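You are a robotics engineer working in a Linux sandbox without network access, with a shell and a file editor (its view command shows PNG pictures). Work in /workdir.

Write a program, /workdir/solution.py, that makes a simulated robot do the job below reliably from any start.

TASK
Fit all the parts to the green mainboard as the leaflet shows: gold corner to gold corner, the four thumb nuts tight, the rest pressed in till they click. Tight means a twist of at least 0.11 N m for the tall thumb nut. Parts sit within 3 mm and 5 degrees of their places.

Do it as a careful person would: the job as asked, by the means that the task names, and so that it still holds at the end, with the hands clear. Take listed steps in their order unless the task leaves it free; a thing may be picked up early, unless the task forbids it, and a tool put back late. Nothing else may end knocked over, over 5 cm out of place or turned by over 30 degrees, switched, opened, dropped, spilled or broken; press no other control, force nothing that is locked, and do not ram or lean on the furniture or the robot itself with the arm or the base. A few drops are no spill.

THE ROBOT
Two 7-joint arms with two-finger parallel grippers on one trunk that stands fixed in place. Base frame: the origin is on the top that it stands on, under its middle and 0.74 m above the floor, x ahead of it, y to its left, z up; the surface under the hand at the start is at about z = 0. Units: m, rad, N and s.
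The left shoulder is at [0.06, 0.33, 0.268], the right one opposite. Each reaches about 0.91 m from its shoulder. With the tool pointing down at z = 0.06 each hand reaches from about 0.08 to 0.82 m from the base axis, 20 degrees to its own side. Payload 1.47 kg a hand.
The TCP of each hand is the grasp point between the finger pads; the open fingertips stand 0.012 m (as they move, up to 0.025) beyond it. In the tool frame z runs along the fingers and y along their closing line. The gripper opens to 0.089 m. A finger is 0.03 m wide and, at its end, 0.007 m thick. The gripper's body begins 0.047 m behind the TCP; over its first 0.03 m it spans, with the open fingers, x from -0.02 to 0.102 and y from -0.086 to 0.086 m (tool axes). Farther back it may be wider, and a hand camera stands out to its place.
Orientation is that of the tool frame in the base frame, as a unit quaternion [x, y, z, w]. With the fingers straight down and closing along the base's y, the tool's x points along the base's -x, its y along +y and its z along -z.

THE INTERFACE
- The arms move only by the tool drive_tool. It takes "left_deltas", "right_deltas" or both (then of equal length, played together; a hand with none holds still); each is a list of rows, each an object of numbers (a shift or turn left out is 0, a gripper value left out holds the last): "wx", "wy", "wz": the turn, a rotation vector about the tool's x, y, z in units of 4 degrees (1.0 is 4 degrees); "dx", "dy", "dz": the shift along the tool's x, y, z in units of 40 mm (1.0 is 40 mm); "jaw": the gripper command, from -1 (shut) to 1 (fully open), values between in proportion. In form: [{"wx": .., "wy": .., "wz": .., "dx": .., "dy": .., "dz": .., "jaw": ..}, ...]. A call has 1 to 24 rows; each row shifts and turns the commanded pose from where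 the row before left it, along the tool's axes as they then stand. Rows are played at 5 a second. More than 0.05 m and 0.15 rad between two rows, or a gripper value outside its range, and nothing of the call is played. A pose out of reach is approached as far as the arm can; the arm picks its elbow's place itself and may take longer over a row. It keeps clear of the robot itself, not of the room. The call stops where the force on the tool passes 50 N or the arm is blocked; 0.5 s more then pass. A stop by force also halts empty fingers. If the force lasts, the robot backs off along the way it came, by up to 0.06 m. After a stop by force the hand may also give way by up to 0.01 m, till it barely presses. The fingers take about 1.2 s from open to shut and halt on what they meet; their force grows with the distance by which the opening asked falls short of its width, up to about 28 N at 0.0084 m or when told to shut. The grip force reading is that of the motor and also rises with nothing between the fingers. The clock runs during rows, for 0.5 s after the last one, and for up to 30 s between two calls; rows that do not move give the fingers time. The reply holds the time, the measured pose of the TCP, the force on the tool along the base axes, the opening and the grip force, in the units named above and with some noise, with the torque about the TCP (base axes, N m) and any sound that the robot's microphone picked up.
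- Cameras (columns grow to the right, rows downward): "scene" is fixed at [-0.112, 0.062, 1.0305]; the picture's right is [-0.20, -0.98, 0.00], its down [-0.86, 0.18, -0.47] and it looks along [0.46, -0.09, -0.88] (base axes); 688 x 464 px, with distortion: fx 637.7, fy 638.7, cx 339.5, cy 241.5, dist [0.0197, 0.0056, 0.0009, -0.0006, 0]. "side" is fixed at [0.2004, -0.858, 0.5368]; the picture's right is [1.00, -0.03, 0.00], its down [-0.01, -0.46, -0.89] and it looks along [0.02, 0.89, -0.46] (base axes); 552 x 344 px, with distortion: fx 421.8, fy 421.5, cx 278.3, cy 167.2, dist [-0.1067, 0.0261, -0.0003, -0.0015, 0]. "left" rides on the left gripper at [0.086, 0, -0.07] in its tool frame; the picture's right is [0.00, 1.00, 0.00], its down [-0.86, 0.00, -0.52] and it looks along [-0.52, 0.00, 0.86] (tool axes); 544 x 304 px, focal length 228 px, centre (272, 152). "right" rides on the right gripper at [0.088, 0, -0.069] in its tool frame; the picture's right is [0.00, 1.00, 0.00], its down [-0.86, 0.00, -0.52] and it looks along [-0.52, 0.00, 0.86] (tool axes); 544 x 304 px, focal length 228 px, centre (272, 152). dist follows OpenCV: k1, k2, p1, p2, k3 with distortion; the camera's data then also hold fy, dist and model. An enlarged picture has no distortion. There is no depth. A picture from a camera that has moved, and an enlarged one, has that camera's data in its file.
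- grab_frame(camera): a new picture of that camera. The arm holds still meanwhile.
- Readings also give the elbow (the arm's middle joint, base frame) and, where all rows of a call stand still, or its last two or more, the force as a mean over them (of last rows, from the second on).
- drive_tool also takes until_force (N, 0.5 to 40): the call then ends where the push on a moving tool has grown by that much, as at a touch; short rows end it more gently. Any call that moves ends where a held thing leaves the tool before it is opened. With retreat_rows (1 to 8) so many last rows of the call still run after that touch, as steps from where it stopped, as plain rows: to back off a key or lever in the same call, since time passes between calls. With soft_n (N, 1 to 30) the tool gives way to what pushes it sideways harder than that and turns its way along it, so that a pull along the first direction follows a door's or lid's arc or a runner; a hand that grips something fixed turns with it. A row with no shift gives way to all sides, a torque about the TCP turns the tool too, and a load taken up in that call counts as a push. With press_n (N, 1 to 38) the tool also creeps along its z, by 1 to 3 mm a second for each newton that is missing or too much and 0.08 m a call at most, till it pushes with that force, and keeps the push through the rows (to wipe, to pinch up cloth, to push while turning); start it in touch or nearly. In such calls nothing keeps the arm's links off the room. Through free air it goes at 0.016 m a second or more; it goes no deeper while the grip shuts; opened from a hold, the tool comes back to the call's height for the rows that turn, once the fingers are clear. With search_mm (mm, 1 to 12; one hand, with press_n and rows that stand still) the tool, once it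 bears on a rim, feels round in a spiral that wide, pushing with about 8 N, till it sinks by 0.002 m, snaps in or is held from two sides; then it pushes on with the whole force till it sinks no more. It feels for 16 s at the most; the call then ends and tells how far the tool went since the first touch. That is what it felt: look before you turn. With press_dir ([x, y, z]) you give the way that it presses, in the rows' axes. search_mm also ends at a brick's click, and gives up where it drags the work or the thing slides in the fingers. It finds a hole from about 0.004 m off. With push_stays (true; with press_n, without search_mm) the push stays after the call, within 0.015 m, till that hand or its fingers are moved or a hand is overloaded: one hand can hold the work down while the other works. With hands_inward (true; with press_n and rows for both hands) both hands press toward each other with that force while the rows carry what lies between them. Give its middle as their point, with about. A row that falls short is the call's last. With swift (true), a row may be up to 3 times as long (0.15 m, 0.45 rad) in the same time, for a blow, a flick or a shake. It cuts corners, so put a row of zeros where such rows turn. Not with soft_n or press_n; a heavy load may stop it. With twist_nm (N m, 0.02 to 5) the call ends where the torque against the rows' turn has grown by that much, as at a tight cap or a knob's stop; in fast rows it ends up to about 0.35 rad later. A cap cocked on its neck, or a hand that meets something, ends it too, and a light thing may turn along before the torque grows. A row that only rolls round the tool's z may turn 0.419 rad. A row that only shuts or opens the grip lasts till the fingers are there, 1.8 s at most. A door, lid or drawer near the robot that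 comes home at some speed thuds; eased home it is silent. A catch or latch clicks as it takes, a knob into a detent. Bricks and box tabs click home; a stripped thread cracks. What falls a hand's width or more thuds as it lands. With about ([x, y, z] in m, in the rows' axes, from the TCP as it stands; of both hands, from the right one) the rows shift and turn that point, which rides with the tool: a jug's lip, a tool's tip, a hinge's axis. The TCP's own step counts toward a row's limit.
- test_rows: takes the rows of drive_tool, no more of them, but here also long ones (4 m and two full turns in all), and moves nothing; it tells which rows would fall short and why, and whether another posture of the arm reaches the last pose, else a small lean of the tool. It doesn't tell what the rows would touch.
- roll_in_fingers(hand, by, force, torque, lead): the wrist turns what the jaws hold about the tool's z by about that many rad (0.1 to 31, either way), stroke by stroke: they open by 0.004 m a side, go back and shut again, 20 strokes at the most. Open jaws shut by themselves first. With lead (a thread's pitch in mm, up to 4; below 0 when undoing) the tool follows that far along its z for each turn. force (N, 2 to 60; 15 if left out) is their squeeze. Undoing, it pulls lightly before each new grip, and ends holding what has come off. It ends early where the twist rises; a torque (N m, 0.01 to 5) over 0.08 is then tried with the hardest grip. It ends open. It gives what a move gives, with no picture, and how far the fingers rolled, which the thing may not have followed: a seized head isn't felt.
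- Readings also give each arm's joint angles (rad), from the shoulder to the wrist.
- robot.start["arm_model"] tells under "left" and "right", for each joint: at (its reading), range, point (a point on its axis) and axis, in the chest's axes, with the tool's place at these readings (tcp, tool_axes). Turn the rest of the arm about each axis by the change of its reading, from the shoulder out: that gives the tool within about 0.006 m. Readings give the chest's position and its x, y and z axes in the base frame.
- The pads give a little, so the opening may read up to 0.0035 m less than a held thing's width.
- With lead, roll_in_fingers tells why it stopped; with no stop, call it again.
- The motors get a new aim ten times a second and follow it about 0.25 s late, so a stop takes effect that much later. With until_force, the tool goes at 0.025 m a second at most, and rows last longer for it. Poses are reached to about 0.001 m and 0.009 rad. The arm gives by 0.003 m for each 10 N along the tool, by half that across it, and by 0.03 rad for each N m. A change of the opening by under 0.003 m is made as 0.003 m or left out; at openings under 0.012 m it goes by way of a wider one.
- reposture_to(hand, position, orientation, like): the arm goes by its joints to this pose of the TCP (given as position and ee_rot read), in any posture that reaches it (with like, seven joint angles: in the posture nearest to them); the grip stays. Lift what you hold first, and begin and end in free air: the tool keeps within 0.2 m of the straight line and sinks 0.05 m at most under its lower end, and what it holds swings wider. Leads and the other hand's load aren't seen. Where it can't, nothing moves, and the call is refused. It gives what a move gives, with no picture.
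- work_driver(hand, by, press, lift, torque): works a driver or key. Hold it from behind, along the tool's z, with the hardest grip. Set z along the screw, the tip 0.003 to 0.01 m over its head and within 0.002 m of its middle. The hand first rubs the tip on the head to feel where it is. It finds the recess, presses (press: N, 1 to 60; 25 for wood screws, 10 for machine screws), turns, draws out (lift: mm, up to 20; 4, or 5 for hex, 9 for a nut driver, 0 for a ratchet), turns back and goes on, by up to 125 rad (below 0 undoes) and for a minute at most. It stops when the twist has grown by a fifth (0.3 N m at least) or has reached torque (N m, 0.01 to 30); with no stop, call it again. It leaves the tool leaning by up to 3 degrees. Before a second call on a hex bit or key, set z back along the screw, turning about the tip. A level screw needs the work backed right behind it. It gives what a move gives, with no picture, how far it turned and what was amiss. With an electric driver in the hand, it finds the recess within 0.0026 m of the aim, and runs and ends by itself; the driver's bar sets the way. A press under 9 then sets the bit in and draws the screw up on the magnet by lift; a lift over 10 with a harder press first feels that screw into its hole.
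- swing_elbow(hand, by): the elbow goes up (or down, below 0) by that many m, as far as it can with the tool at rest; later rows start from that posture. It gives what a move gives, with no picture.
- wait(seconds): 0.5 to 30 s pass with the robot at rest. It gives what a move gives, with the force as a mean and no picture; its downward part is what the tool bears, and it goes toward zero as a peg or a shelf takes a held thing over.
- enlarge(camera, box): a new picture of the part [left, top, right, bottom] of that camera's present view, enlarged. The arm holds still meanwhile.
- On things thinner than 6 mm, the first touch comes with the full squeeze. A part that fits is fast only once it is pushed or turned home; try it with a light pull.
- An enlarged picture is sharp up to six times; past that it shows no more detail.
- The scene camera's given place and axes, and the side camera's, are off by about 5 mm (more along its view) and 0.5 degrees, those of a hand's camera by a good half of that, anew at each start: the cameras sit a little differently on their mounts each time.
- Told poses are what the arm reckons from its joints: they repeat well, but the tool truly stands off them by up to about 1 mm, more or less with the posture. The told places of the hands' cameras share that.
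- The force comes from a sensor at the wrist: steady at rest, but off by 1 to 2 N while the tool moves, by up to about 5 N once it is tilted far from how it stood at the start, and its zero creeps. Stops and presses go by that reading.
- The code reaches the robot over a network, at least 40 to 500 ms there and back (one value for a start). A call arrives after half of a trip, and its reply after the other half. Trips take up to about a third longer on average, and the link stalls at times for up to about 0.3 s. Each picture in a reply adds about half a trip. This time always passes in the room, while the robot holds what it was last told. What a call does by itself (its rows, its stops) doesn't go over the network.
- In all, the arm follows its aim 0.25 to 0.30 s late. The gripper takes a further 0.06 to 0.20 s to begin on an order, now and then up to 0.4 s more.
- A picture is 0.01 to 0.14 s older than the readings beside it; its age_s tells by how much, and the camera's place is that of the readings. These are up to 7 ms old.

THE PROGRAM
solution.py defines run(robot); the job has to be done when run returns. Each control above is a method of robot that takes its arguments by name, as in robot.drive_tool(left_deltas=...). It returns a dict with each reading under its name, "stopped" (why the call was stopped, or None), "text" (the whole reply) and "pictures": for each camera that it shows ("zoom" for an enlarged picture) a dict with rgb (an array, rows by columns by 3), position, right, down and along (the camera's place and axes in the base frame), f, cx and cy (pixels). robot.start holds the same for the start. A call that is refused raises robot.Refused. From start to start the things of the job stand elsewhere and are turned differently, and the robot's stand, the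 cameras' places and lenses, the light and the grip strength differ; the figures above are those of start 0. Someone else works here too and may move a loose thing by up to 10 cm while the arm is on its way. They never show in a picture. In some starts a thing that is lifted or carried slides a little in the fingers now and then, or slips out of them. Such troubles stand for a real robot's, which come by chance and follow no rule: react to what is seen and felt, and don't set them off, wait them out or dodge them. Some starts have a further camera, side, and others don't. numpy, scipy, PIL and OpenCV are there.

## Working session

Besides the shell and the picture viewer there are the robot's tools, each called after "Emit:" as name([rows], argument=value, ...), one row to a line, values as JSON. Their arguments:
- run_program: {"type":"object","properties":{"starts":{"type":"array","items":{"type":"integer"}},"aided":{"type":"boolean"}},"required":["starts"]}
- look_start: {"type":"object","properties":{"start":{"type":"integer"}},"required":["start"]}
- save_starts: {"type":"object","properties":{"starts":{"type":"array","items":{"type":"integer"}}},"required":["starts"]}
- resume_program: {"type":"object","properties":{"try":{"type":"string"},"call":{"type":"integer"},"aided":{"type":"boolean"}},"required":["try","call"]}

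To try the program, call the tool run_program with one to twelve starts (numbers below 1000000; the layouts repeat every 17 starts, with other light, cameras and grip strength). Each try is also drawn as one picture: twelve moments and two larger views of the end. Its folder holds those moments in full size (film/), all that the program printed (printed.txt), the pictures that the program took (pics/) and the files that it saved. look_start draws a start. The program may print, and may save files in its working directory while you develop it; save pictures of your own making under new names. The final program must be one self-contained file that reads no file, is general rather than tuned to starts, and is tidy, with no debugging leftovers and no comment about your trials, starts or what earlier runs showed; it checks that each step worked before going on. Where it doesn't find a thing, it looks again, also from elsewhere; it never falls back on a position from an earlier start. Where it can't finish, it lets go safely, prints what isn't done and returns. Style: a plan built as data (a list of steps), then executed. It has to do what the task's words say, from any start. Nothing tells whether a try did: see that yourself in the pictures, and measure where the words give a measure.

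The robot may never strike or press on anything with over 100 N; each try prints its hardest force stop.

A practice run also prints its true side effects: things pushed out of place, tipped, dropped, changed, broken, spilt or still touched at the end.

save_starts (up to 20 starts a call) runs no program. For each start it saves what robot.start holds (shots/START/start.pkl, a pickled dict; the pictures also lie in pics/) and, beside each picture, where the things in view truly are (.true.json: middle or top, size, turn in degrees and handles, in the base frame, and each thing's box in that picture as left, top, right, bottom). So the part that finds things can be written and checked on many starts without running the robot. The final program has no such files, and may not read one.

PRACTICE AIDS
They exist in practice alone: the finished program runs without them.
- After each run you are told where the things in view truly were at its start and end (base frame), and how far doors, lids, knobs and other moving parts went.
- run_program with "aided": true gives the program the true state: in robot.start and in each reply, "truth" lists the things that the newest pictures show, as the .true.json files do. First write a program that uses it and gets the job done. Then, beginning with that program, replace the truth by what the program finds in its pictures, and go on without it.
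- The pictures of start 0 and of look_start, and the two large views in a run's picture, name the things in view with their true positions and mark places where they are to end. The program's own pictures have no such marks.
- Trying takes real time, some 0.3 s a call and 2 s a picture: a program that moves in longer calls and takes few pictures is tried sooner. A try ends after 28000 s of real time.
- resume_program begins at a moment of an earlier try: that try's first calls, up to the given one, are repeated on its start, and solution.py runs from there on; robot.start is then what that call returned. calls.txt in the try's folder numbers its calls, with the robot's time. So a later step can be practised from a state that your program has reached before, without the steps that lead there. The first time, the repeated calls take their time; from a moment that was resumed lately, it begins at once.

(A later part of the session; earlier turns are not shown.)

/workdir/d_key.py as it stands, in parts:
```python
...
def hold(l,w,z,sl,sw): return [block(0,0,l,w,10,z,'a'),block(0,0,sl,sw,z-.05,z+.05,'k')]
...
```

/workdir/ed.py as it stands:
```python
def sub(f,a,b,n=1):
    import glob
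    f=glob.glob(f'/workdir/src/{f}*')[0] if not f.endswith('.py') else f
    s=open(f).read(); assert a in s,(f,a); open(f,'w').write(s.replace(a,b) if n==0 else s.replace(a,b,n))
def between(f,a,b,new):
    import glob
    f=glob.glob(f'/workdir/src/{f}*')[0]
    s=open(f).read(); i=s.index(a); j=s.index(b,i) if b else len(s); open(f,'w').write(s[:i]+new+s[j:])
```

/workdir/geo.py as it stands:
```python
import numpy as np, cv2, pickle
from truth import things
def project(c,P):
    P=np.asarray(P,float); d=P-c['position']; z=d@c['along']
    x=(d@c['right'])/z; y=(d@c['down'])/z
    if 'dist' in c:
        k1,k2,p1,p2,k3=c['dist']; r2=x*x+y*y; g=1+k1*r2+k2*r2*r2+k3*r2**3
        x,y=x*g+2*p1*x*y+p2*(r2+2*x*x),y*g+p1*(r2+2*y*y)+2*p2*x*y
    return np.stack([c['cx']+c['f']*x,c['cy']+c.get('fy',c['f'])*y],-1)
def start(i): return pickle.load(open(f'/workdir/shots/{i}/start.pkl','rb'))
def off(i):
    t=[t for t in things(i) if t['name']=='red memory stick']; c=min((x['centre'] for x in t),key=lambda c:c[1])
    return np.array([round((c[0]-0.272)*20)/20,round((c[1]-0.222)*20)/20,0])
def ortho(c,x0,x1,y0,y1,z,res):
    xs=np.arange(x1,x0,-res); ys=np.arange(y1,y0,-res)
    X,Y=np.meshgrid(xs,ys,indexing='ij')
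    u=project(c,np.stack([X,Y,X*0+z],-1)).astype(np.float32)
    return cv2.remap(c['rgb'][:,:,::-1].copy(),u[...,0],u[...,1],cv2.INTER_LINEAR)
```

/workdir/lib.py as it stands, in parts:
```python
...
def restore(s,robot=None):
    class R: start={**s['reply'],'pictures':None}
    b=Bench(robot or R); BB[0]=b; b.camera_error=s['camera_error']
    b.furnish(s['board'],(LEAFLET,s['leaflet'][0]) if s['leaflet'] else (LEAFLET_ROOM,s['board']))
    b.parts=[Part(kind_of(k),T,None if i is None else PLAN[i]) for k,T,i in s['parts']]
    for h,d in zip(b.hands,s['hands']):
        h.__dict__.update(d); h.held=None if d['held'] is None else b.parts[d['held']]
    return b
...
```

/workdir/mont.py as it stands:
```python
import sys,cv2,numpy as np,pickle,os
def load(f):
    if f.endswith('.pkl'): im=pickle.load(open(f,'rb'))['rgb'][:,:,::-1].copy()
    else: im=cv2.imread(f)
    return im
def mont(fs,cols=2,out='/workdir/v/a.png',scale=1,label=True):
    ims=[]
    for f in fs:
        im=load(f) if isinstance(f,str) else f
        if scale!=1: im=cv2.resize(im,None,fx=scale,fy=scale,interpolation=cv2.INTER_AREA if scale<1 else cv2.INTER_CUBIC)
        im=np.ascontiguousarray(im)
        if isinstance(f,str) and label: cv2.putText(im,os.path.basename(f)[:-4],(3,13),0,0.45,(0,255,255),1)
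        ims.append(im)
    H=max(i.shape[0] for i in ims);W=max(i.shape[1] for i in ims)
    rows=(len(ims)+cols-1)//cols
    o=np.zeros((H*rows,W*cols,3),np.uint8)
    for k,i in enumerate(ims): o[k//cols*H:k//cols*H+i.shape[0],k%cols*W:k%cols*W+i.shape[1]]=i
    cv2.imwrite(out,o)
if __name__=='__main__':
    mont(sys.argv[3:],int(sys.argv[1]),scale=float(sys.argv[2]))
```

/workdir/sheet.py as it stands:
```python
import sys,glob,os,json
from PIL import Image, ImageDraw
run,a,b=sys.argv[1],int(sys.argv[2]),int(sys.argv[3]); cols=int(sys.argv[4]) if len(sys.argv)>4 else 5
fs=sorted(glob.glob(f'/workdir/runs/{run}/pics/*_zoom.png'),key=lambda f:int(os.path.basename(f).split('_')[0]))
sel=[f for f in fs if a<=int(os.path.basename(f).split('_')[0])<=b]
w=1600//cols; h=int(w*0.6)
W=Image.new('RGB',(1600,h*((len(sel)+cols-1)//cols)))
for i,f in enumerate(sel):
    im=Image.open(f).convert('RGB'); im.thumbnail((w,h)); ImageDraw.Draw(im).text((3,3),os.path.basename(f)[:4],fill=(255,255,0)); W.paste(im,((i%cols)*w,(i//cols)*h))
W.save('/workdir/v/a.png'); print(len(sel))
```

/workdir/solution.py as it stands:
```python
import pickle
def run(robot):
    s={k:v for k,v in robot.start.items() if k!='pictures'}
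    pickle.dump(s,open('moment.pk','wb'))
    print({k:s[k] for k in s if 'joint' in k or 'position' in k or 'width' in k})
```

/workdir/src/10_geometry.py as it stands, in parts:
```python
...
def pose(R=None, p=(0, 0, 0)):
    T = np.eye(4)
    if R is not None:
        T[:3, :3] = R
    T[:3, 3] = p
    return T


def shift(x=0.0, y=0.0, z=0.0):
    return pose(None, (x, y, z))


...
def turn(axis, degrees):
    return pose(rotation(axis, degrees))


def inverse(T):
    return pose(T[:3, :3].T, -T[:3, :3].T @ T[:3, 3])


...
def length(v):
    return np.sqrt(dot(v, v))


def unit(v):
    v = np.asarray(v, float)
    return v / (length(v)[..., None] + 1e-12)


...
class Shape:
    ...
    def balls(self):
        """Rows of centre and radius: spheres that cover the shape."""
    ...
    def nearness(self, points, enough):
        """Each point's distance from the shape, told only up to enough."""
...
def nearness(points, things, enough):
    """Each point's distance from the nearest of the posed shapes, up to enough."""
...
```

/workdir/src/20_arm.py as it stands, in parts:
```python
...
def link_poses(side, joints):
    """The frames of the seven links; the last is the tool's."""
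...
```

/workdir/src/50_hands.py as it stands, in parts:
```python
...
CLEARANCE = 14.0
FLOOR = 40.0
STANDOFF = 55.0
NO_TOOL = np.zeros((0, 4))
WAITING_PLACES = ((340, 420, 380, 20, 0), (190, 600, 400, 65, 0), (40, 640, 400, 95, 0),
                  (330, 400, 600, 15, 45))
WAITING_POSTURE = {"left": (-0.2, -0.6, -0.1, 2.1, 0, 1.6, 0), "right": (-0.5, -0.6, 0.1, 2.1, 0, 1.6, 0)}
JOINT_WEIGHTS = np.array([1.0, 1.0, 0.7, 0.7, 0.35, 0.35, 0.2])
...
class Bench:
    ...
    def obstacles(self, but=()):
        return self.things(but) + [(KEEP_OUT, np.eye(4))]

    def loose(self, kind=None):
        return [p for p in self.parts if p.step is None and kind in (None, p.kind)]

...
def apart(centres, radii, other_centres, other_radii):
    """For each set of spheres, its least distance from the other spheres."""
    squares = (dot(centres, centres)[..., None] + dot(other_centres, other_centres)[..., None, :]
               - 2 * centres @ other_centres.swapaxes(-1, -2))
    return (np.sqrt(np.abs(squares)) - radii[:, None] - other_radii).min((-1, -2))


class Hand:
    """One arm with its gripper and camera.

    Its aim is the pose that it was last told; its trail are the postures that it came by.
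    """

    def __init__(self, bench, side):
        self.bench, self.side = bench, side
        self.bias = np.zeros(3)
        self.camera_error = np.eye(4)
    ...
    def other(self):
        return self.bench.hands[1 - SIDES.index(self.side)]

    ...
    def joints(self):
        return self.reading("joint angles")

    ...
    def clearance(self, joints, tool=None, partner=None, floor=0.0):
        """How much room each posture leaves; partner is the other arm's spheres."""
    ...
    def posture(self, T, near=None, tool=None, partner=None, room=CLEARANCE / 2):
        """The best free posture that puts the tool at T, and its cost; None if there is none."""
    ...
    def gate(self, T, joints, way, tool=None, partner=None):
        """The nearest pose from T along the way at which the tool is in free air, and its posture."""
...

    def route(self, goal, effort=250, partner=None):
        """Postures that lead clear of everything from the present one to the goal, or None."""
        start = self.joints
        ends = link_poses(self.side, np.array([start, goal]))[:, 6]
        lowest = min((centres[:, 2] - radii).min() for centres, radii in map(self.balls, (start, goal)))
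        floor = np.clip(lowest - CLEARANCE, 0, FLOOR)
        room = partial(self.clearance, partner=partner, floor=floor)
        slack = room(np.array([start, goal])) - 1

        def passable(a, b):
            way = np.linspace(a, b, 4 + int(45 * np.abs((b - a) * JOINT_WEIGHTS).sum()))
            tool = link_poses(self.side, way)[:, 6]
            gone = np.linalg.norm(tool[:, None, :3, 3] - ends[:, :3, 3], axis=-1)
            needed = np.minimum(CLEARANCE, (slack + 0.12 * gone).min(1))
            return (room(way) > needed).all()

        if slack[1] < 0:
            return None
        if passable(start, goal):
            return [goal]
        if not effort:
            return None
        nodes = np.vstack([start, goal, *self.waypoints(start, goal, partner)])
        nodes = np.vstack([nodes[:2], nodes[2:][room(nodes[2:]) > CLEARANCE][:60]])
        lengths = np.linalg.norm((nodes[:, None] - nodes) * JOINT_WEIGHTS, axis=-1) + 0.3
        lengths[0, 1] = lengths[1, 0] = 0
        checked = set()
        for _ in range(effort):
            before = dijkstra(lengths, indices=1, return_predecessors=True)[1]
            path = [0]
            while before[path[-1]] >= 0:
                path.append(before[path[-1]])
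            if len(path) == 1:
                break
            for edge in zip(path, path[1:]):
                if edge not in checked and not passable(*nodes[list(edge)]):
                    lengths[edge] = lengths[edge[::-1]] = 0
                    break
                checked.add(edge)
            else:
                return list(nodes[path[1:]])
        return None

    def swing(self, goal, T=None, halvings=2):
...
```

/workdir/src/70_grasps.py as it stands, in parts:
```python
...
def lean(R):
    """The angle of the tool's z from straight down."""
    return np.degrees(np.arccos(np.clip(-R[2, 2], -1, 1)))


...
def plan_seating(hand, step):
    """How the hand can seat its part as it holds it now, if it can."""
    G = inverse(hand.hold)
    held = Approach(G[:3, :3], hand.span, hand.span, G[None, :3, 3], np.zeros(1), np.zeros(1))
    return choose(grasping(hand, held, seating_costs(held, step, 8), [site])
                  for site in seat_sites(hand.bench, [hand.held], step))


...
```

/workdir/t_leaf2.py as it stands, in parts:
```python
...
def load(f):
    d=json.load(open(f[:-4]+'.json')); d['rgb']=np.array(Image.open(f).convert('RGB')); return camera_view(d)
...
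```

```bash
cd /workdir; cp final_026.py solution.py; ls -d runs/*start{9,26,77,94,111} 2>/dev/null; ls runs/024_start94/*.pk | head -30 | tr '\n' ' '; cat src/20_arm.py; cat t_route.py; cat fake.py
```

```text
runs/012_start26
runs/017_start9
runs/018_start9
runs/023_start77
runs/024_start94
runs/026_start111
runs/027_start111
runs/024_start94/clocks.pk runs/024_start94/state_0.pk runs/024_start94/state_1.pk runs/024_start94/state_12.pk runs/024_start94/state_13.pk runs/024_start94/state_14.pk runs/024_start94/state_15.pk runs/024_start94/state_16.pk runs/024_start94/state_17.pk runs/024_start94/state_2.pk runs/024_start94/state_3.pk runs/024_start94/state_4.pk runs/024_start94/state_8.pk runs/024_start94/state_9.pk runs/024_start94/state_end.pk # ---------------------------------------------------------------------------
# The arms and grippers
# ---------------------------------------------------------------------------

SIDES = ("left", "right")
SHOULDER = {"left": np.array([60.0, 330, 268]), "right": np.array([60.0, -330, 268])}
JOINT_SIGN = {"left": np.array([-1.0, 1, -1, -1, -1, 1, -1]),
              "right": np.array([1.0, 1, 1, -1, 1, 1, 1])}
JOINT_ZERO = np.array([0, 0, 0, np.pi, 0, 0, 0])
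JOINT_LOW = np.array([-3.054, -0.92, -3.054, -0.052, -3.054, -1.658, -3.054])
JOINT_HIGH = np.array([3.054, 2.059, 3.054, 3.159, 3.054, 3.106, 3.054])
LINKS = ((0, 0, 0), (0, -1, 0), (0, 1, 293), (52.5, 1, 0), (77.5, 1, 342.5), (0, 1, 0),
         (76, -1, 246.8))
TWISTS = {k: turn(X, 90 * k) for k in (-1, 0, 1)}

# Spheres round the right arm: link, centre in that link's frame, radius. The left is its mirror image.
ARM_BALLS = np.array([
    (1, 0, 0, 0, 68), (1, 0, 0, 68, 60), (1, 0, -80, 60, 62), (2, 0, 0, -145, 60),
    (2, 5, 0, -72, 62), (3, 0, 0, -25, 58), (3, 0, 0, 60, 58), (3, 35, -55, 70, 58),
    (3, 70, -110, 35, 58), (3, 77, -170, 0, 52), (4, 0, 42, -118, 50), (4, 0, 66, -50, 52),
    (5, 0, 0, 38, 50), (5, 0, 0, -38, 50), (5, 76, 5, 0, 54), (5, 76, 60, 0, 46)], float)
BALL_LINKS, BALL_RADII = ARM_BALLS[:, 0].astype(int), ARM_BALLS[:, 4]
BALL_CENTRES = {"right": ARM_BALLS[:, 1:4],
                "left": ARM_BALLS[:, 1:4] * np.where(BALL_LINKS[:, None] % 2, [1, 1, -1], [1, -1, 1])}
UPPER_ARM, FOREARM, WRIST = slice(0, 5), slice(3, None), slice(12, None)

# The robot's standing parts: the swivel of its post, and the two columns.
TRUNK = Shape(
    [rod(0, 0, 98, 0, 40), block(0, 0, 76, 76, 40, 92), box(-120, 72, -29, 29, 90, 120)]
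    + [rod(60, y, diameter, 0, top) for y in (-330, 330)
       for diameter, top in ((128, 14), (106, 190))])

# The robot keeps its tools out of this room round its standing parts.
KEEP_OUT = Shape([rod(0, 0, 144, 0, 110), box(-160, 20, -22, 22, 118, 700)]
                 + [rod(60, y, 154, 0, 215) for y in (-330, 330)])

# The hand camera in the tool's frame, as its maker gives it.
LENS = pose(np.array([[0, 1, 0], [-0.8566, 0, -0.516], [-0.516, 0, 0.8566]]).T, (87, 0, -70))
FULL_OPENING = 89.0
PAD_HALF = 16.0


def tip(width):
    """How far the fingertips stand beyond the TCP at this opening."""
    return np.sqrt(55 ** 2 - (width / 2 - 9) ** 2) - 30


@lru_cache(None)
def _fingers(width):
    w, t = width / 2, tip(width)
    finger = [(PAD_HALF, w, w + 7, t - 41, t), (8, w + 7, w + 13.5, t - 56, t - 8),
              (14, w + 6, w + 30, t - 66, t - 43), (14, w + 20, w + 50, t - 82, t - 56)]
    return Shape([box(-x, x, *sorted((s * y0, s * y1)), z0, z1)
                  for x, y0, y1, z0, z1 in finger for s in (-1, 1)])


@lru_cache(None)
def _gripper(width):
    return Shape(_fingers(width).solids + [
        box(-27, 27, -51, 51, -75, -46), box(-36, 36, -51, 51, -150, -75),
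        box(-56, -33, -17, 17, -120, -80), box(75, 108, -15, 15, -98, -65),
        box(35, 85, -7, 7, -128, -92), rod(0, 0, 78, -190, -150)])


def fingers(width):
    """The shape of the two fingers in the tool's frame."""
    return _fingers(round(float(np.clip(width, 0, FULL_OPENING)) * 2) / 2)


def gripper(width):
    """The whole gripper's shape in the tool's frame."""
    return _gripper(round(float(np.clip(width, 0, FULL_OPENING)) * 2) / 2)


def link_poses(side, joints):
    """The frames of the seven links; the last is the tool's."""
    angles = np.asarray(joints) * JOINT_SIGN[side] + JOINT_ZERO
    T, frames = pose(None, SHOULDER[side]), []
    for i, (a, twist, d) in enumerate(LINKS):
        M = np.zeros(angles.shape[:-1] + (4, 4))
        M[..., 0, 0] = M[..., 1, 1] = np.cos(angles[..., i])
        M[..., 1, 0] = np.sin(angles[..., i])
        M[..., 0, 1] = -M[..., 1, 0]
        M[..., 2:, 2:] = [[1, d], [0, 1]]
        T = T @ TWISTS[twist] @ shift(a) @ M
        frames.append(T)
    return np.stack(frames, -3)


def postures(side, T, last=np.linspace(-2.9, 2.9, 90), margin=0.15):
    """Sets of joint angles that bring the tool to T, for these angles of the last joint."""
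    R = T[:3, :3]
    (_, _, upper), (a3, _, _), (a4, _, fore), _, (a6, _, tool) = LINKS[2:]
    c7 = last * JOINT_SIGN[side][6]
    s, c = np.sin(c7)[:, None], np.cos(c7)[:, None]
    x6, z6 = c * R[:, 0] - s * R[:, 1], -s * R[:, 0] - c * R[:, 1]
    v = T[:3, 3] - tool * R[:, 2] - a6 * x6 - SHOULDER[side]
    l1, l2 = np.hypot(upper, a3), np.hypot(a4, fore)
    found = []
    with np.errstate(invalid="ignore"):
        c4 = (np.arctan2(a3 * fore + upper * a4, a3 * a4 - upper * fore)
              - np.arccos((dot(v, v) - l1 ** 2 - l2 ** 2) / (2 * l1 * l2)))
        s4, k4 = np.sin(c4)[:, None], np.cos(c4)[:, None]
        across, along = a4 + a3 * k4 + upper * s4, fore + a3 * s4 - upper * k4
        flat = v - dot(v, z6)[:, None] * z6
        share = along / np.linalg.norm(flat, axis=1, keepdims=True)
        for wrist in (1, -1):
            z5 = share * unit(flat) + wrist * np.sqrt(1 - share ** 2) * np.cross(z6, unit(flat))
            x4 = (v - along * z5) / across
            z4 = np.cross(z5, x4)
            x3, z3 = k4 * x4 + s4 * z5, s4 * x4 - k4 * z5
            c5 = np.arctan2(dot(z6, x4), -dot(z6, z4))
            x5 = np.cos(c5)[:, None] * x4 + np.sin(c5)[:, None] * z4
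            c6 = np.arctan2(dot(x6, z5), dot(x6, x5))
            for g in (1, -1):
                found.append(np.stack([
                    np.arctan2(g * z3[:, 1], g * z3[:, 0]), g * np.arccos(z3[:, 2]),
                    np.arctan2(g * np.cross(z3, x3)[:, 2], -g * x3[:, 2]), c4, c5, c6, c7], 1))
        q = (np.vstack(found) - JOINT_ZERO) * JOINT_SIGN[side]
        return q[((q > JOINT_LOW + margin) & (q < JOINT_HIGH - margin)).all(1)]


def strain(joints):
    """How awkward each posture is: near a limit, twisted, stretched or with the wrist straight."""
    room = np.minimum(joints - JOINT_LOW, JOINT_HIGH - joints)
    q = np.moveaxis(joints, -1, 0)
    return (4 * (np.maximum(0.55 - room, 0) ** 2).sum(-1) + 0.25 * q[2] ** 2 + 0.06 * q[4] ** 2
            + 0.02 * q[6] ** 2 + 2.5 * np.clip(0.45 - q[5], 0, 1) + 1.5 * np.maximum(0.9 - q[3], 0)
            + np.maximum(np.abs(q[1]) - 0.7, 0) + np.maximum(np.abs(q[0]) - 1.9, 0))
exec(open('lib.py').read())
seen=[]
for f in sorted(glob.glob('v/route_*.pk')):
    s,side,goal,trail=pickle.load(open(f,'rb')); b=restore(s); h=b.hands[SIDES.index(side)]; h.trail=trail
    key=tuple(np.r_[h.joints,goal].round(1))
    if key in seen: continue
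    seen.append(key); t=time.process_time(); R=[h.route(goal) for _ in range(5)]
    print(side,h.joints.round(2),goal.round(2),[r and len(r) for r in R],f'{(time.process_time()-t)/5:.1f}s')
    if len(sys.argv)>1:
        w=np.linspace(h.joints,goal,16); print('  direct',h.clearance(w).round(), link_poses(side,w)[::3,6,:3,3].round().tolist())
"""kinematic stand-in for the robot, for dry runs"""
exec(open("/workdir/lib.py").read())
class Fake:
    class Refused(Exception): pass
    def __init__(s,st):
        s.start=dict(geo.start(st)); s.start['truth']=truth.things(st); s.q={h:np.array(s.start[h+'_joint angles']) for h in SIDES}; s.w={h:88.7 for h in SIDES}; s.t=0; s.n=0
    def rep(s,**k):
        r=dict(stopped=None,text='',clock=s.t,truth=s.start['truth'],pictures={}); s.n+=1
        for h in SIDES:
            T=link_poses(h,s.q[h])[6]; r.update({h+'_position':T[:3,3]/1000,h+'_ee_rot':Rotation.from_matrix(T[:3,:3]).as_quat(),h+'_joint angles':s.q[h],h+'_grip_width':s.w[h]/1000,h+'_wrist_force':[0,0,0]})
        r.update(k); return r
    def reposture_to(s,hand,position,orientation,like):
        s.t+=1.2+np.abs(s.q[hand]-like).max()*1.5; s.q[hand]=np.array(like); return s.rep()
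    def drive_tool(s,**k):
        for h in SIDES:
            if h+'_deltas' in k:
                T=link_poses(h,s.q[h])[6]
                for r in k[h+'_deltas']:
                    T=T@step_pose(np.array([r.get(n,0) for n in ('dx','dy','dz','wx','wy','wz')])*[40,40,40,*np.radians([4,4,4])]); s.t+=.2
                    if 'jaw' in r: s.w[h]=(r['jaw']+1)*44.5
                q=postures(h,T,np.linspace(-3.03,3.03,720),0.02); s.q[h]=q[((q-s.q[h])**2).sum(1).argmin()]
        return s.rep()
    def enlarge(s,camera,box):
        c=dict(s.start['pictures'][camera])
        if camera in SIDES:
            T=link_poses(camera,s.q[camera])[6]@LENS; c.update(position=T[:3,3]/1000,right=T[:3,0],down=T[:3,1],along=T[:3,2])
        return s.rep(pictures={'zoom':c})
```

```bash
cd /workdir; python sheet.py 026_start110 428 625 8
```

```text
68
```

View /workdir/v/a.png

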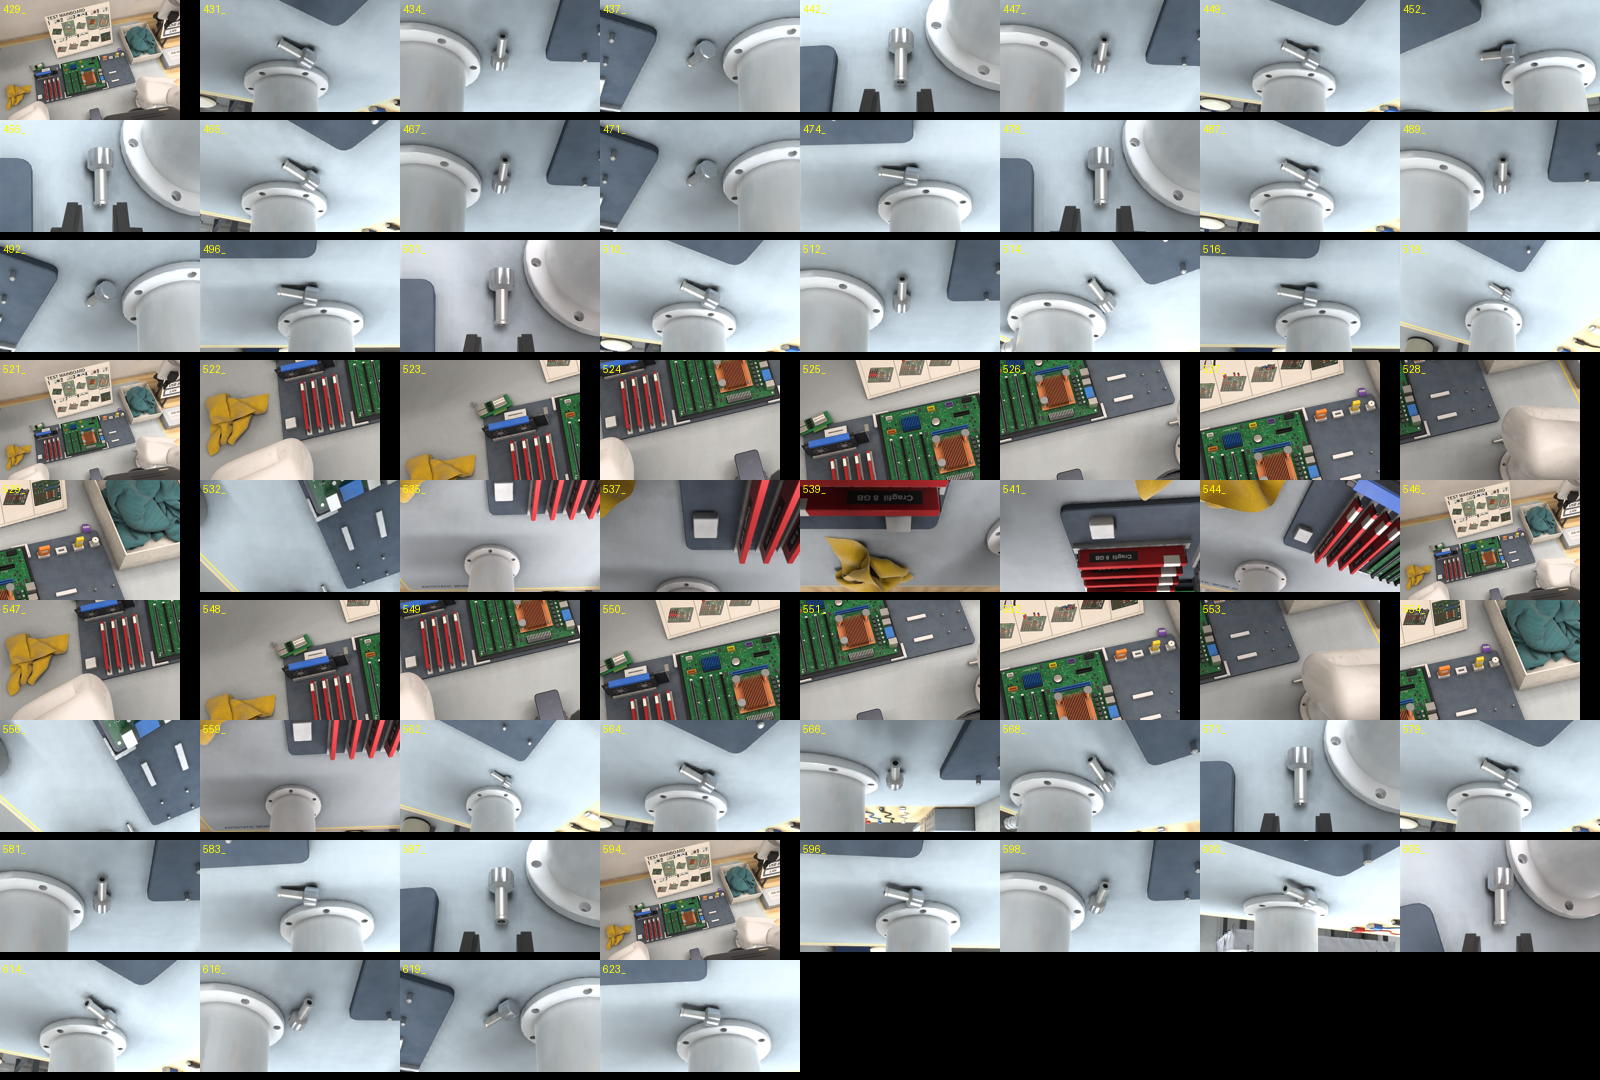

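```bash
cd /workdir; cat > t_stuck.py <<'E'
exec(open('lib.py').read())
s,_=pickle.load(open('runs/024_start94/state_4.pk','rb'))
m=pickle.load(open('runs/027_start111/moment.pk','rb'))
s['reply']={**s['reply'],**m}
b=restore(s); h=b.hands[1]
for p in b.parts:
    if p.kind is NUT: print(p.centre)
nut=min(b.loose(NUT),key=lambda p:length(p.centre-[92,-141,9]))
nut.pose=shift(z=44)@nut.pose
h.held,h.hold,h.span=nut,inverse(h.pose)@nut.pose,20.0; h.aim=h.pose
print('lean',lean(h.pose),'hold',h.hold.round(1))
def parts(q):
    centres, radii = h.balls(q[None]); points,size=centres[:,FOREARM],radii[FOREARM]
    room=nearness(points,b.obstacles([h.held]),size+28)-size
    return np.array([room.min(),(points[...,2]-size).min(),apart(centres,radii,*h.other.balls(h.other.joints))[0],apart(centres[:,WRIST],radii[WRIST],centres[:,UPPER_ARM],radii[UPPER_ARM])[0]]),room.argmin()+3
print(h.joints,parts(h.joints))
if __name__=='__main__':
  for way in (Z,-h.pose[:3,2],unit(Z-X),unit(Z+2*X),X,Y,unit(X+Y)):
    q=h.joints; out=[]
    for far in (20,40,70,100,170):
        f=h.posture(shift(*far*way)@h.pose,q,room=-30)
        if not f: out.append(None); break
        q=f[0]; out.append(parts(q)[0].round().tolist())
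    print(way.round(1),out)
  g=plan_seating(h,PLAN[4]); print(g and (g.cost,g.joints))
  W=h.posture(shift(340,-420,380)@turn(Z,-20)@turn(X,180))[0]
  for goal in [W]+([h.gate(shift(z=30)@g.sites[0].T@g.G,g.joints[0],Z)[1]] if g else []):
    t=time.process_time(); print([ (lambda r:r and len(r))(h.route(goal)) for _ in range(8)],time.process_time()-t)
E
python t_stuck.py
```

```text
[ 228.57 -215.38   19.56]
[  94.08 -139.01    9.79]
[ 121.01 -184.85    9.33]
[ -42.1  -339.3    10.69]
lean 64.47420591654156 hold [[ 0.9 -0.  -0.4  3.1]
 [ 0.  -1.   0.  -2.1]
 [-0.4 -0.  -0.9 55.6]
 [ 0.   0.   0.   1. ]]
[ 1.06  0.26  1.4   2.83 -0.9   1.49 -3.02] (array([ 18.88,  39.55, 303.66,  28.88]), np.int64(26))
[0. 0. 1.] [[20.0, 60.0, 286.0, 34.0], [28.0, 80.0, 285.0, 34.0], [28.0, 110.0, 287.0, 18.0], [27.0, 140.0, 288.0, 3.0], [21.0, 210.0, 271.0, -7.0]]
[-0.9 -0.2  0.4] [[20.0, 48.0, 297.0, 46.0], [25.0, 57.0, 281.0, 51.0], [17.0, 70.0, 274.0, 49.0], [11.0, 83.0, 273.0, 53.0], [13.0, 113.0, 278.0, 76.0]]
[-0.7  0.   0.7] [[17.0, 54.0, 292.0, 44.0], [21.0, 68.0, 281.0, 47.0], [18.0, 89.0, 272.0, 44.0], [27.0, 110.0, 283.0, 47.0], [8.0, 160.0, 274.0, 59.0]]
[0.9 0.  0.4] [[23.0, 49.0, 280.0, 19.0], [28.0, 57.0, 273.0, 7.0], [23.0, 71.0, 264.0, -9.0], [18.0, 84.0, 259.0, -24.0], None]
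[1. 0. 0.] [[23.0, 40.0, 280.0, 17.0], [24.0, 40.0, 271.0, 4.0], [22.0, 40.0, 263.0, -17.0], None]
[0. 1. 0.] [[-1.0, 40.0, 267.0, 45.0], [-21.0, 40.0, 246.0, 58.0], None]
[0.7 0.7 0. ] [[8.0, 40.0, 267.0, 30.0], [-5.0, 40.0, 247.0, 29.0], [-22.0, 40.0, 216.0, 31.0], None]
(np.float64(0.7299368893338931), (array([ 1.25,  0.37,  0.07,  1.93, -0.18,  1.26, -0.16]),))
[None, None, None, None, None, None, None, None] 25.530298399
[None, None, None, None, None, None, None, None] 20.052325645
```

```bash
cd /workdir; cat ed.py; python - <<'E'
from ed import *
sub('50','''class Hand:
    """One arm''','''def grow_route(start, goal, passable, rng):
    """A route that is found by growing short free moves from both ends till they meet, or None."""
    def nearest(paths, q):
        return paths[length((np.array([path[-1] for path in paths]) - q) * JOINT_WEIGHTS).argmin()]

    trees = [[start]], [[goal]]
    for _ in range(500):
        own, other = sorted(trees, key=len)
        aim = np.clip(start + rng.random() * (goal - start) + rng.normal(0, 0.3, 7) / JOINT_WEIGHTS,
                      JOINT_LOW + 0.15, JOINT_HIGH - 0.15)
        path = nearest(own, aim)
        q = path[-1] + (aim - path[-1]) * min(0.3 / length((aim - path[-1]) * JOINT_WEIGHTS), 1)
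        if passable(path[-1], q):
            own.append(path + [q])
            if passable(q, nearest(other, q)[-1]):
                way, route = nearest(trees[0], q) + nearest(trees[1], q)[::-1], []
                while len(way) > 1:
                    way = way[next((k for k in range(len(way) - 1, 1, -1) if passable(way[0], way[k])), 1):]
                    route.append(way[0])
                return route
    return None


class Hand:
    """One arm''')
sub('50','''                return list(nodes[path[1:]])
        return None
''','''                return list(nodes[path[1:]])
        return grow_route(start, goal, passable, self.bench.rng) if effort > 100 else None
''')
E
cat > t_stuck2.py <<'E'
__name__='x'
exec(open('t_stuck.py').read())
g=plan_seating(h,PLAN[4])
W=h.posture(shift(340,-420,380)@turn(Z,-20)@turn(X,180))[0]
_g=grow_route
def grow_route(s,g,p,r):
    n=[0]
    def pp(a,c): n[0]+=1; return p(a,c)
    t=time.process_time(); R=_g(s,g,pp,r); print('   grow',R and len(R),n[0],f'{time.process_time()-t:.1f}s'); return R
for goal in [W,h.gate(shift(z=30)@g.sites[0].T@g.G,g.joints[0],Z)[1]]:
    for _ in range(6): R=h.route(goal)
    if R: print(np.array(R), link_poses('right',np.array(R))[:,6,:3,3].round())
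E
python t_stuck2.py
```

```text
def sub(f,a,b,n=1):
    import glob
    f=glob.glob(f'/workdir/src/{f}*')[0] if not f.endswith('.py') else f
    s=open(f).read(); assert a in s,(f,a); open(f,'w').write(s.replace(a,b) if n==0 else s.replace(a,b,n))
def between(f,a,b,new):
    import glob
    f=glob.glob(f'/workdir/src/{f}*')[0]
    s=open(f).read(); i=s.index(a); j=s.index(b,i) if b else len(s); open(f,'w').write(s[:i]+new+s[j:])
[ 228.57 -215.38   19.56]
[  94.08 -139.01    9.79]
[ 121.01 -184.85    9.33]
[ -42.1  -339.3    10.69]
lean 64.47420591654156 hold [[ 0.9 -0.  -0.4  3.1]
 [ 0.  -1.   0.  -2.1]
 [-0.4 -0.  -0.9 55.6]
 [ 0.   0.   0.   1. ]]
[ 1.06  0.26  1.4   2.83 -0.9   1.49 -3.02] (array([ 18.88,  39.55, 303.66,  28.88]), np.int64(26))
   grow None 508 1.8s
   grow None 512 1.9s
   grow None 508 1.7s
   grow None 508 1.9s
   grow None 504 1.6s
   grow 3 465 1.7s
[[ 1.   -0.15  1.07  2.86 -1.07  2.01 -2.64]
 [ 0.9  -0.35  0.83  2.92 -0.93  1.62 -1.4 ]
 [-0.18 -0.6  -0.09  2.14 -0.05  1.6   0.1 ]] [[ 210. -138.  291.]
 [ 265. -204.  223.]
 [ 340. -420.  380.]]
   grow None 549 1.8s
   grow None 547 1.8s
   grow None 529 1.7s
   grow None 530 1.8s
   grow None 553 1.7s
   grow None 542 1.8s
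```

```bash
cd /workdir; python - <<'E'
from ed import *
sub('50','''        def passable(a, b):
''','''        def passable(a, b, margin=CLEARANCE):
''')
sub('50','needed = np.minimum(CLEARANCE, (slack','needed = np.minimum(margin, (slack')
sub('50','''        return grow_route(start, goal, passable, self.bench.rng) if effort > 100 else None
''','''        tight = partial(passable, margin=CLEARANCE / 2)
        return grow_route(start, goal, tight, self.bench.rng) if effort > 100 else None
''')
sub('50','''        q = path[-1] + (aim - path[-1]) * min(0.3 / length((aim - path[-1]) * JOINT_WEIGHTS), 1)
''','''        stride = rng.uniform(0.04, 0.3) / length((aim - path[-1]) * JOINT_WEIGHTS)
        q = path[-1] + min(stride, 1) * (aim - path[-1])
''')
sub('50','for _ in range(500):\n        own','for _ in range(1000):\n        own')
E
python t_stuck2.py | tail -n +10
```

```text
   grow 4 306 1.0s
   grow 4 921 3.0s
   grow 3 174 0.6s
   grow 3 172 0.7s
   grow 4 469 1.5s
   grow 4 643 1.8s
[[ 0.61 -0.19  1.35  2.88 -0.98  1.83 -2.29]
 [ 0.57 -0.17  1.25  2.89 -0.93  1.88 -2.25]
 [ 0.44 -0.19  0.92  2.79 -0.99  2.16 -2.07]
 [-0.18 -0.6  -0.09  2.14 -0.05  1.6   0.1 ]] [[ 236. -170.  247.]
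 [ 250. -216.  251.]
 [ 273. -287.  329.]
 [ 340. -420.  380.]]
   grow None 1174 3.5s
   grow 5 901 2.7s
   grow None 1152 3.4s
   grow None 1186 3.7s
   grow None 1148 3.5s
   grow None 1173 3.3s
```

```bash
cd /workdir; python - <<'E'
from ed import *
between('50','def grow_route','class Hand:','''def grow_route(nodes, passable, rng):
    """A route from the first posture to the second, or None.

    Short free moves are grown from both ends, toward about the other postures, till they meet.
    """
    def nearest(paths, q):
        return paths[length((np.array([path[-1] for path in paths]) - q) * JOINT_WEIGHTS).argmin()]

    trees = [[[end]] + [[end, q] for q in nodes[2:] if passable(end, q)] for end in nodes[:2]]
    for _ in range(1000):
        own, other = sorted(trees, key=len)
        aim = np.clip(rng.choice(nodes) + rng.normal(0, 0.25, 7) / JOINT_WEIGHTS,
                      JOINT_LOW + 0.15, JOINT_HIGH - 0.15)
        path = nearest(own, aim)
        stride = rng.uniform(0.04, 0.3) / length((aim - path[-1]) * JOINT_WEIGHTS)
        q = path[-1] + min(stride, 1) * (aim - path[-1])
        if passable(path[-1], q):
            own.append(path + [q])
            if passable(q, nearest(other, q)[-1]):
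                way, route = nearest(trees[0], q) + nearest(trees[1], q)[::-1], []
                while len(way) > 1:
                    way = way[next((k for k in range(len(way) - 1, 1, -1) if passable(way[0], way[k])), 1):]
                    route.append(way[0])
                return route
    return None


''')
sub('50','''        tight = partial(passable, margin=CLEARANCE / 2)
        return grow_route(start, goal, tight, self.bench.rng) if effort > 100 else None
''','''        narrow = partial(passable, margin=CLEARANCE / 2)
        return grow_route(nodes, narrow, self.bench.rng) if effort > 100 else None
''')
E
sed -i 's/def grow_route(s,g,p,r)/def grow_route(s,p,r)/; s/_g(s,g,pp,r)/_g(s,pp,r)/' t_stuck2.py; python t_stuck2.py | tail -n +10
```

```text
   grow None 1327 4.5s
   grow 3 1178 3.9s
   grow None 1266 3.9s
   grow None 1224 3.9s
   grow None 1322 3.8s
   grow None 1245 3.4s
   grow None 1371 3.9s
   grow 3 1037 3.1s
   grow 4 1108 3.1s
   grow 4 356 1.3s
   grow 5 777 2.4s
   grow None 1369 3.9s
```

```bash
cd /workdir; cp src_bak_025/50_hands.py src/50_hands.py; python - <<'E'
from ed import *
sub('50','def route(self, goal, effort=250, partner=None):','def route(self, goal, effort=250, partner=None, margin=CLEARANCE):')
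sub('50','needed = np.minimum(CLEARANCE, (slack','needed = np.minimum(margin, (slack')
sub('50','room(nodes[2:]) > CLEARANCE]','room(nodes[2:]) > margin]')
E
cat > t_stuck3.py <<'E'
__name__='x'
exec(open('t_stuck.py').read())
g=plan_seating(h,PLAN[4])
W=h.posture(shift(340,-420,380)@turn(Z,-20)@turn(X,180))[0]
for goal in [W,h.gate(shift(z=30)@g.sites[0].T@g.G,g.joints[0],Z)[1]]:
  for m in (9,6,4):
    t=time.process_time(); print(m,[ (lambda r:r and len(r))(h.route(goal,margin=m)) for _ in range(6)],time.process_time()-t)
E
python t_stuck3.py | tail -n +10; cat t_dry2.py
```

```text
9 [None, None, None, None, None, None] 20.132319419999998
6 [None, 3, None, None, None, None] 17.633244010000002
4 [2, None, 3, None, 2, None] 11.922152447000002
9 [None, None, None, None, None, None] 14.147728358999998
6 [3, None, None, None, None, None] 13.52915601299999
4 [None, None, None, None, None, None] 15.27847313400001
"""dry run of the manipulation with perfect vision: t_dry2.py 'runs/014*' [step indices]"""
exec(open('fake.py').read())
import traceback,io,contextlib
fit=lambda shape,T,*a,**k:T
judge=lambda *a,**k:(.9,.9,.9)
polish=lambda shape,T,*a,**k:(.9,T)
marked_way=lambda k,T,*a:T
spun=lambda p,T,*a:T
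pinpoint=lambda *a,**k:.9
SPAN=[0]; _close=close_on
def close_on(hand,part,g):
    SPAN[0]=g.span; _close(hand,part,g); SPAN[0]=0
    hand.hold=inverse(g.G)
class F2(Fake):
    def drive_tool(s,**k):
        h=[h for h in BB[0].hands if h.side+'_deltas' in k][0]; rows=k[h.side+'_deltas']; stop=None; text=''
        if 'jaw' in rows[0]:
            s.w[h.side]=max((rows[0]['jaw']+1)*44.5,SPAN[0] if rows[0]['jaw']==-1 else 0); s.t+=1.5; return s.rep()
        T=shift(*-h.bias)@h.aim; uf=k.get('until_force',0)
        for r in rows:
            T=T@step_pose(np.array([r.get(n,0) for n in ('dx','dy','dz','wx','wy','wz')])*[40,40,40,*np.radians([4,4,4])]); s.t+=.2
        if uf>10: return s.rep(stopped='touch',text='heard: snap')
        if uf==6: T[2,3]+=6; stop='touch'
        if uf==5: T[2,3]+=8; stop='touch'
        if uf==3: T[2,3]+=7; stop='touch'
        q=postures(h.side,T,np.linspace(-3.03,3.03,720),0.02)
        if not len(q): raise s.Refused('reach')
        s.q[h.side]=q[((q-s.q[h.side])**2).sum(1).argmin()]
        return s.rep(stopped=stop)
    def roll_in_fingers(s,**k): s.t+=100; return s.rep(stopped='the twist at the wrist rose to the torque asked for')
def one(d):
    st=int(d.split('start')[1]); r=F2(st%17); s=pickle.load(open(glob.glob(d+'/*_end.pkl')[0],'rb'))
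    for h in SIDES: r.q[h]=np.array(s['reply'][h+'_joint angles'])
    r.start.update(r.rep(pictures=r.start['pictures'])); b=restore(s,r)
    for h in b.hands: h.aim=h.pose
    out=[]; global say
    def say(*a):
        if a[0] in('PICK','TAKE','SETBACK','MEET') or a[0]=='VIEW' and float(a[2])>4.5: msg.append(' '.join(map(str,a)).replace("'",''))
    for i,step in enumerate(PLAN):
        msg=[]; t=time.process_time(); t0=r.t
        if len(sys.argv)>2 and str(i) not in sys.argv[2:]:
            p=b.loose(step.kind)[0]; p.step=step; p.fast=True; p.pose=seats(b,step)[0]; continue
        try:
            with contextlib.redirect_stdout(io.StringIO()): ok=persevere(b,lambda:fit_part(b,step))
        except Exception: return out+[traceback.format_exc()[-900:]]
        t=time.process_time()-t
        if not ok or t>12 or any('SETB' in m for m in msg) or os.environ.get('ALL'): out.append(f'{st%17:2} {i} {step.kind.name[:6]} {"ok" if ok else "FAILED"} cpu{t:.0f} sim{r.t-t0:.0f} '+' | '.join(msg)[:420])
        if not ok:
            for h in b.hands: h.held=None
            p=([p for p in b.parts if p.step is step]+b.loose(step.kind))[0]; p.step=step; p.fast=True; p.pose=seats(b,step)[0]
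    return out+[f'{st%17} sim {r.t:.0f} calls {r.n}']
if __name__=='__main__':
    from multiprocessing import Pool
    for r in Pool(2).imap(one,sorted(glob.glob(sys.argv[1]))): print('\n'.join(r))
```

```bash
cd /workdir; cp src_bak_025/50_hands.py src/50_hands.py; cat > t_stuck4.py <<'E'
__name__='x'
exec(open('t_stuck.py').read())
rng=b.rng
def creep(q,goal,w=1/60,sig=0.035,n=50):
    out=[]
    for _ in range(n):
        near=np.clip(q+rng.normal(0,sig,(60,7))/JOINT_WEIGHTS,JOINT_LOW+.15,JOINT_HIGH-.15)
        room=h.clearance(near,floor=25)
        q=near[(length((near-goal)*JOINT_WEIGHTS)-w*np.minimum(room,25)+10*np.maximum(15-room,0)).argmin()]
        out.append(q)
    return np.array(out)
W=np.array(WAITING_POSTURE['right'])
for w in (0,1/100,1/30):
  for _ in range(4):
    t=time.process_time(); o=creep(h.joints,W,w); print(f'{w:.3f}',length((o[::7]-W)*JOINT_WEIGHTS),h.clearance(o).min().round(),o[-1],f'{time.process_time()-t:.1f}')
print(link_poses('right',o[::4])[:,6,:3,3].round())
E
python t_stuck4.py | tail -n +10
```

```text
0.000 [2.08 1.88 1.68 1.41 0.86 0.37 0.05 0.05] 15.0 [-0.47 -0.61  0.15  2.12  0.01  1.61 -0.02] 0.2
0.000 [2.12 1.85 1.65 1.29 0.78 0.32 0.06 0.06] 15.0 [-0.45 -0.63  0.08  2.1   0.    1.61 -0.09] 0.2
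0.000 [2.09 1.93 1.73 1.54 1.2  0.68 0.29 0.06] 15.0 [-0.49 -0.62  0.14  2.07  0.11  1.51 -0.05] 0.2
0.000 [2.1  1.91 1.84 1.72 1.67 1.45 0.91 0.47] 14.0 [-0.12 -0.61  0.28  2.28 -0.49  1.5  -0.56] 0.2
0.010 [2.15 1.9  1.76 1.58 1.33 0.78 0.32 0.05] 17.0 [-0.5  -0.63  0.12  2.08  0.06  1.66 -0.14] 0.2
0.010 [2.06 1.92 1.72 1.43 0.89 0.34 0.08 0.08] 16.0 [-0.49 -0.63  0.17  2.09  0.04  1.74 -0.09] 0.2
0.010 [2.12 1.84 1.64 1.23 0.63 0.17 0.08 0.08] 17.0 [-0.53 -0.59  0.12  2.05  0.16  1.59 -0.14] 0.2
0.010 [2.13 1.89 1.73 1.68 1.62 1.43 0.9  0.41] 15.0 [-0.16 -0.69  0.29  2.29 -0.29  1.55 -0.14] 0.2
0.033 [2.15 1.98 1.88 1.75 1.68 1.64 1.56 1.54] 23.0 [ 0.47 -0.48  1.59  2.85 -0.64  1.66 -0.56] 0.2
0.033 [2.14 1.94 1.77 1.67 1.57 1.58 1.56 1.57] 22.0 [ 0.49 -0.52  1.62  2.89 -0.5   1.44  0.07] 0.2
0.033 [2.14 1.99 1.84 1.77 1.69 1.68 1.6  1.6 ] 19.0 [ 0.54 -0.41  1.59  2.86 -0.63  1.48 -0.51] 0.2
0.033 [2.13 1.97 1.84 1.7  1.67 1.5  1.29 0.82] 21.0 [-0.11 -0.77  0.89  2.65 -0.55  1.49 -0.44] 0.2
[[  88. -163.   82.]
 [ 119. -170.  115.]
 [ 148. -118.  179.]
 [ 159. -124.  249.]
 [ 166.  -95.  247.]
 [ 193. -124.  246.]
 [ 179. -110.  255.]
 [ 181. -117.  191.]
 [ 194. -197.  169.]
 [ 214. -227.  165.]
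 [ 234. -245.  189.]
 [ 267. -303.  240.]
 [ 312. -324.  300.]]
```

```bash
cd /workdir; cp src_bak_025/50_hands.py src/50_hands.py; python - <<'E'
from ed import *
sub('50','''    def route(self, goal, effort=250, partner=None):
        """Postures that lead clear of everything from the present one to the goal, or None."""
''','''    def creep(self, joints, room):
        """Postures that lead in small steps from this one toward the waiting one, round what is near."""
        way = [joints]
        for _ in range(60):
            near = way[-1] + self.bench.rng.normal(0, 0.035, (60, 7)) / JOINT_WEIGHTS
            near = np.clip(near, JOINT_LOW + 0.15, JOINT_HIGH - 0.15)
            to_go = length((near - WAITING_POSTURE[self.side]) * JOINT_WEIGHTS)
            way.append(near[(to_go + np.maximum(CLEARANCE + 3 - room(near), 0)).argmin()])
        return way[::2]

    def route(self, goal, effort=FULL_EFFORT, partner=None):
        """Postures that lead clear of everything from the present one to the goal, or None."""
''')
sub('50','''                return list(nodes[path[1:]])
        return None
''','''                return list(nodes[path[1:]])
        if effort < FULL_EFFORT:
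            return None
        return shortened(self.creep(start, room) + self.creep(goal, room)[::-1], passable)
''')
sub('50','''class Hand:
    """One arm''','''def shortened(way, passable):
    """The few postures of the way that it takes to get from its start to its end, or None."""
    route = []
    while len(way) > 1:
        ahead = next((k for k in range(len(way) - 1, 0, -1) if passable(way[0], way[k])), None)
        if ahead is None:
            return None
        way = way[ahead:]
        route.append(way[0])
    return route


class Hand:
    """One arm''')
sub('50','''STANDOFF = 55.0
''','''STANDOFF = 55.0
FULL_EFFORT = 250
''')
E
cat > t_stuck2.py <<'E'
__name__='x'
exec(open('t_stuck.py').read())
g=plan_seating(h,PLAN[4])
W=h.posture(shift(340,-420,380)@turn(Z,-20)@turn(X,180))[0]
q0=h.joints
G=h.gate(shift(z=30)@g.sites[0].T@g.G,g.joints[0],Z)[1]
for start,goal in [(q0,W),(q0,G),(W,q0),(G,q0)]:
    b.reply['right_joint angles']=start
    t=time.process_time(); Rs=[h.route(goal) for _ in range(6)]; print([R and len(R) for R in Rs],f'{(time.process_time()-t)/6:.1f}s')
E
python t_stuck2.py | tail -n +10
```

```text
[5, 3, 5, 5, None, 4] 5.6s
[5, 4, 4, 4, 3, None] 4.0s
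[3, None, 4, 3, None, 3] 3.9s
[4, 6, 5, 5, 6, 5] 3.4s
```

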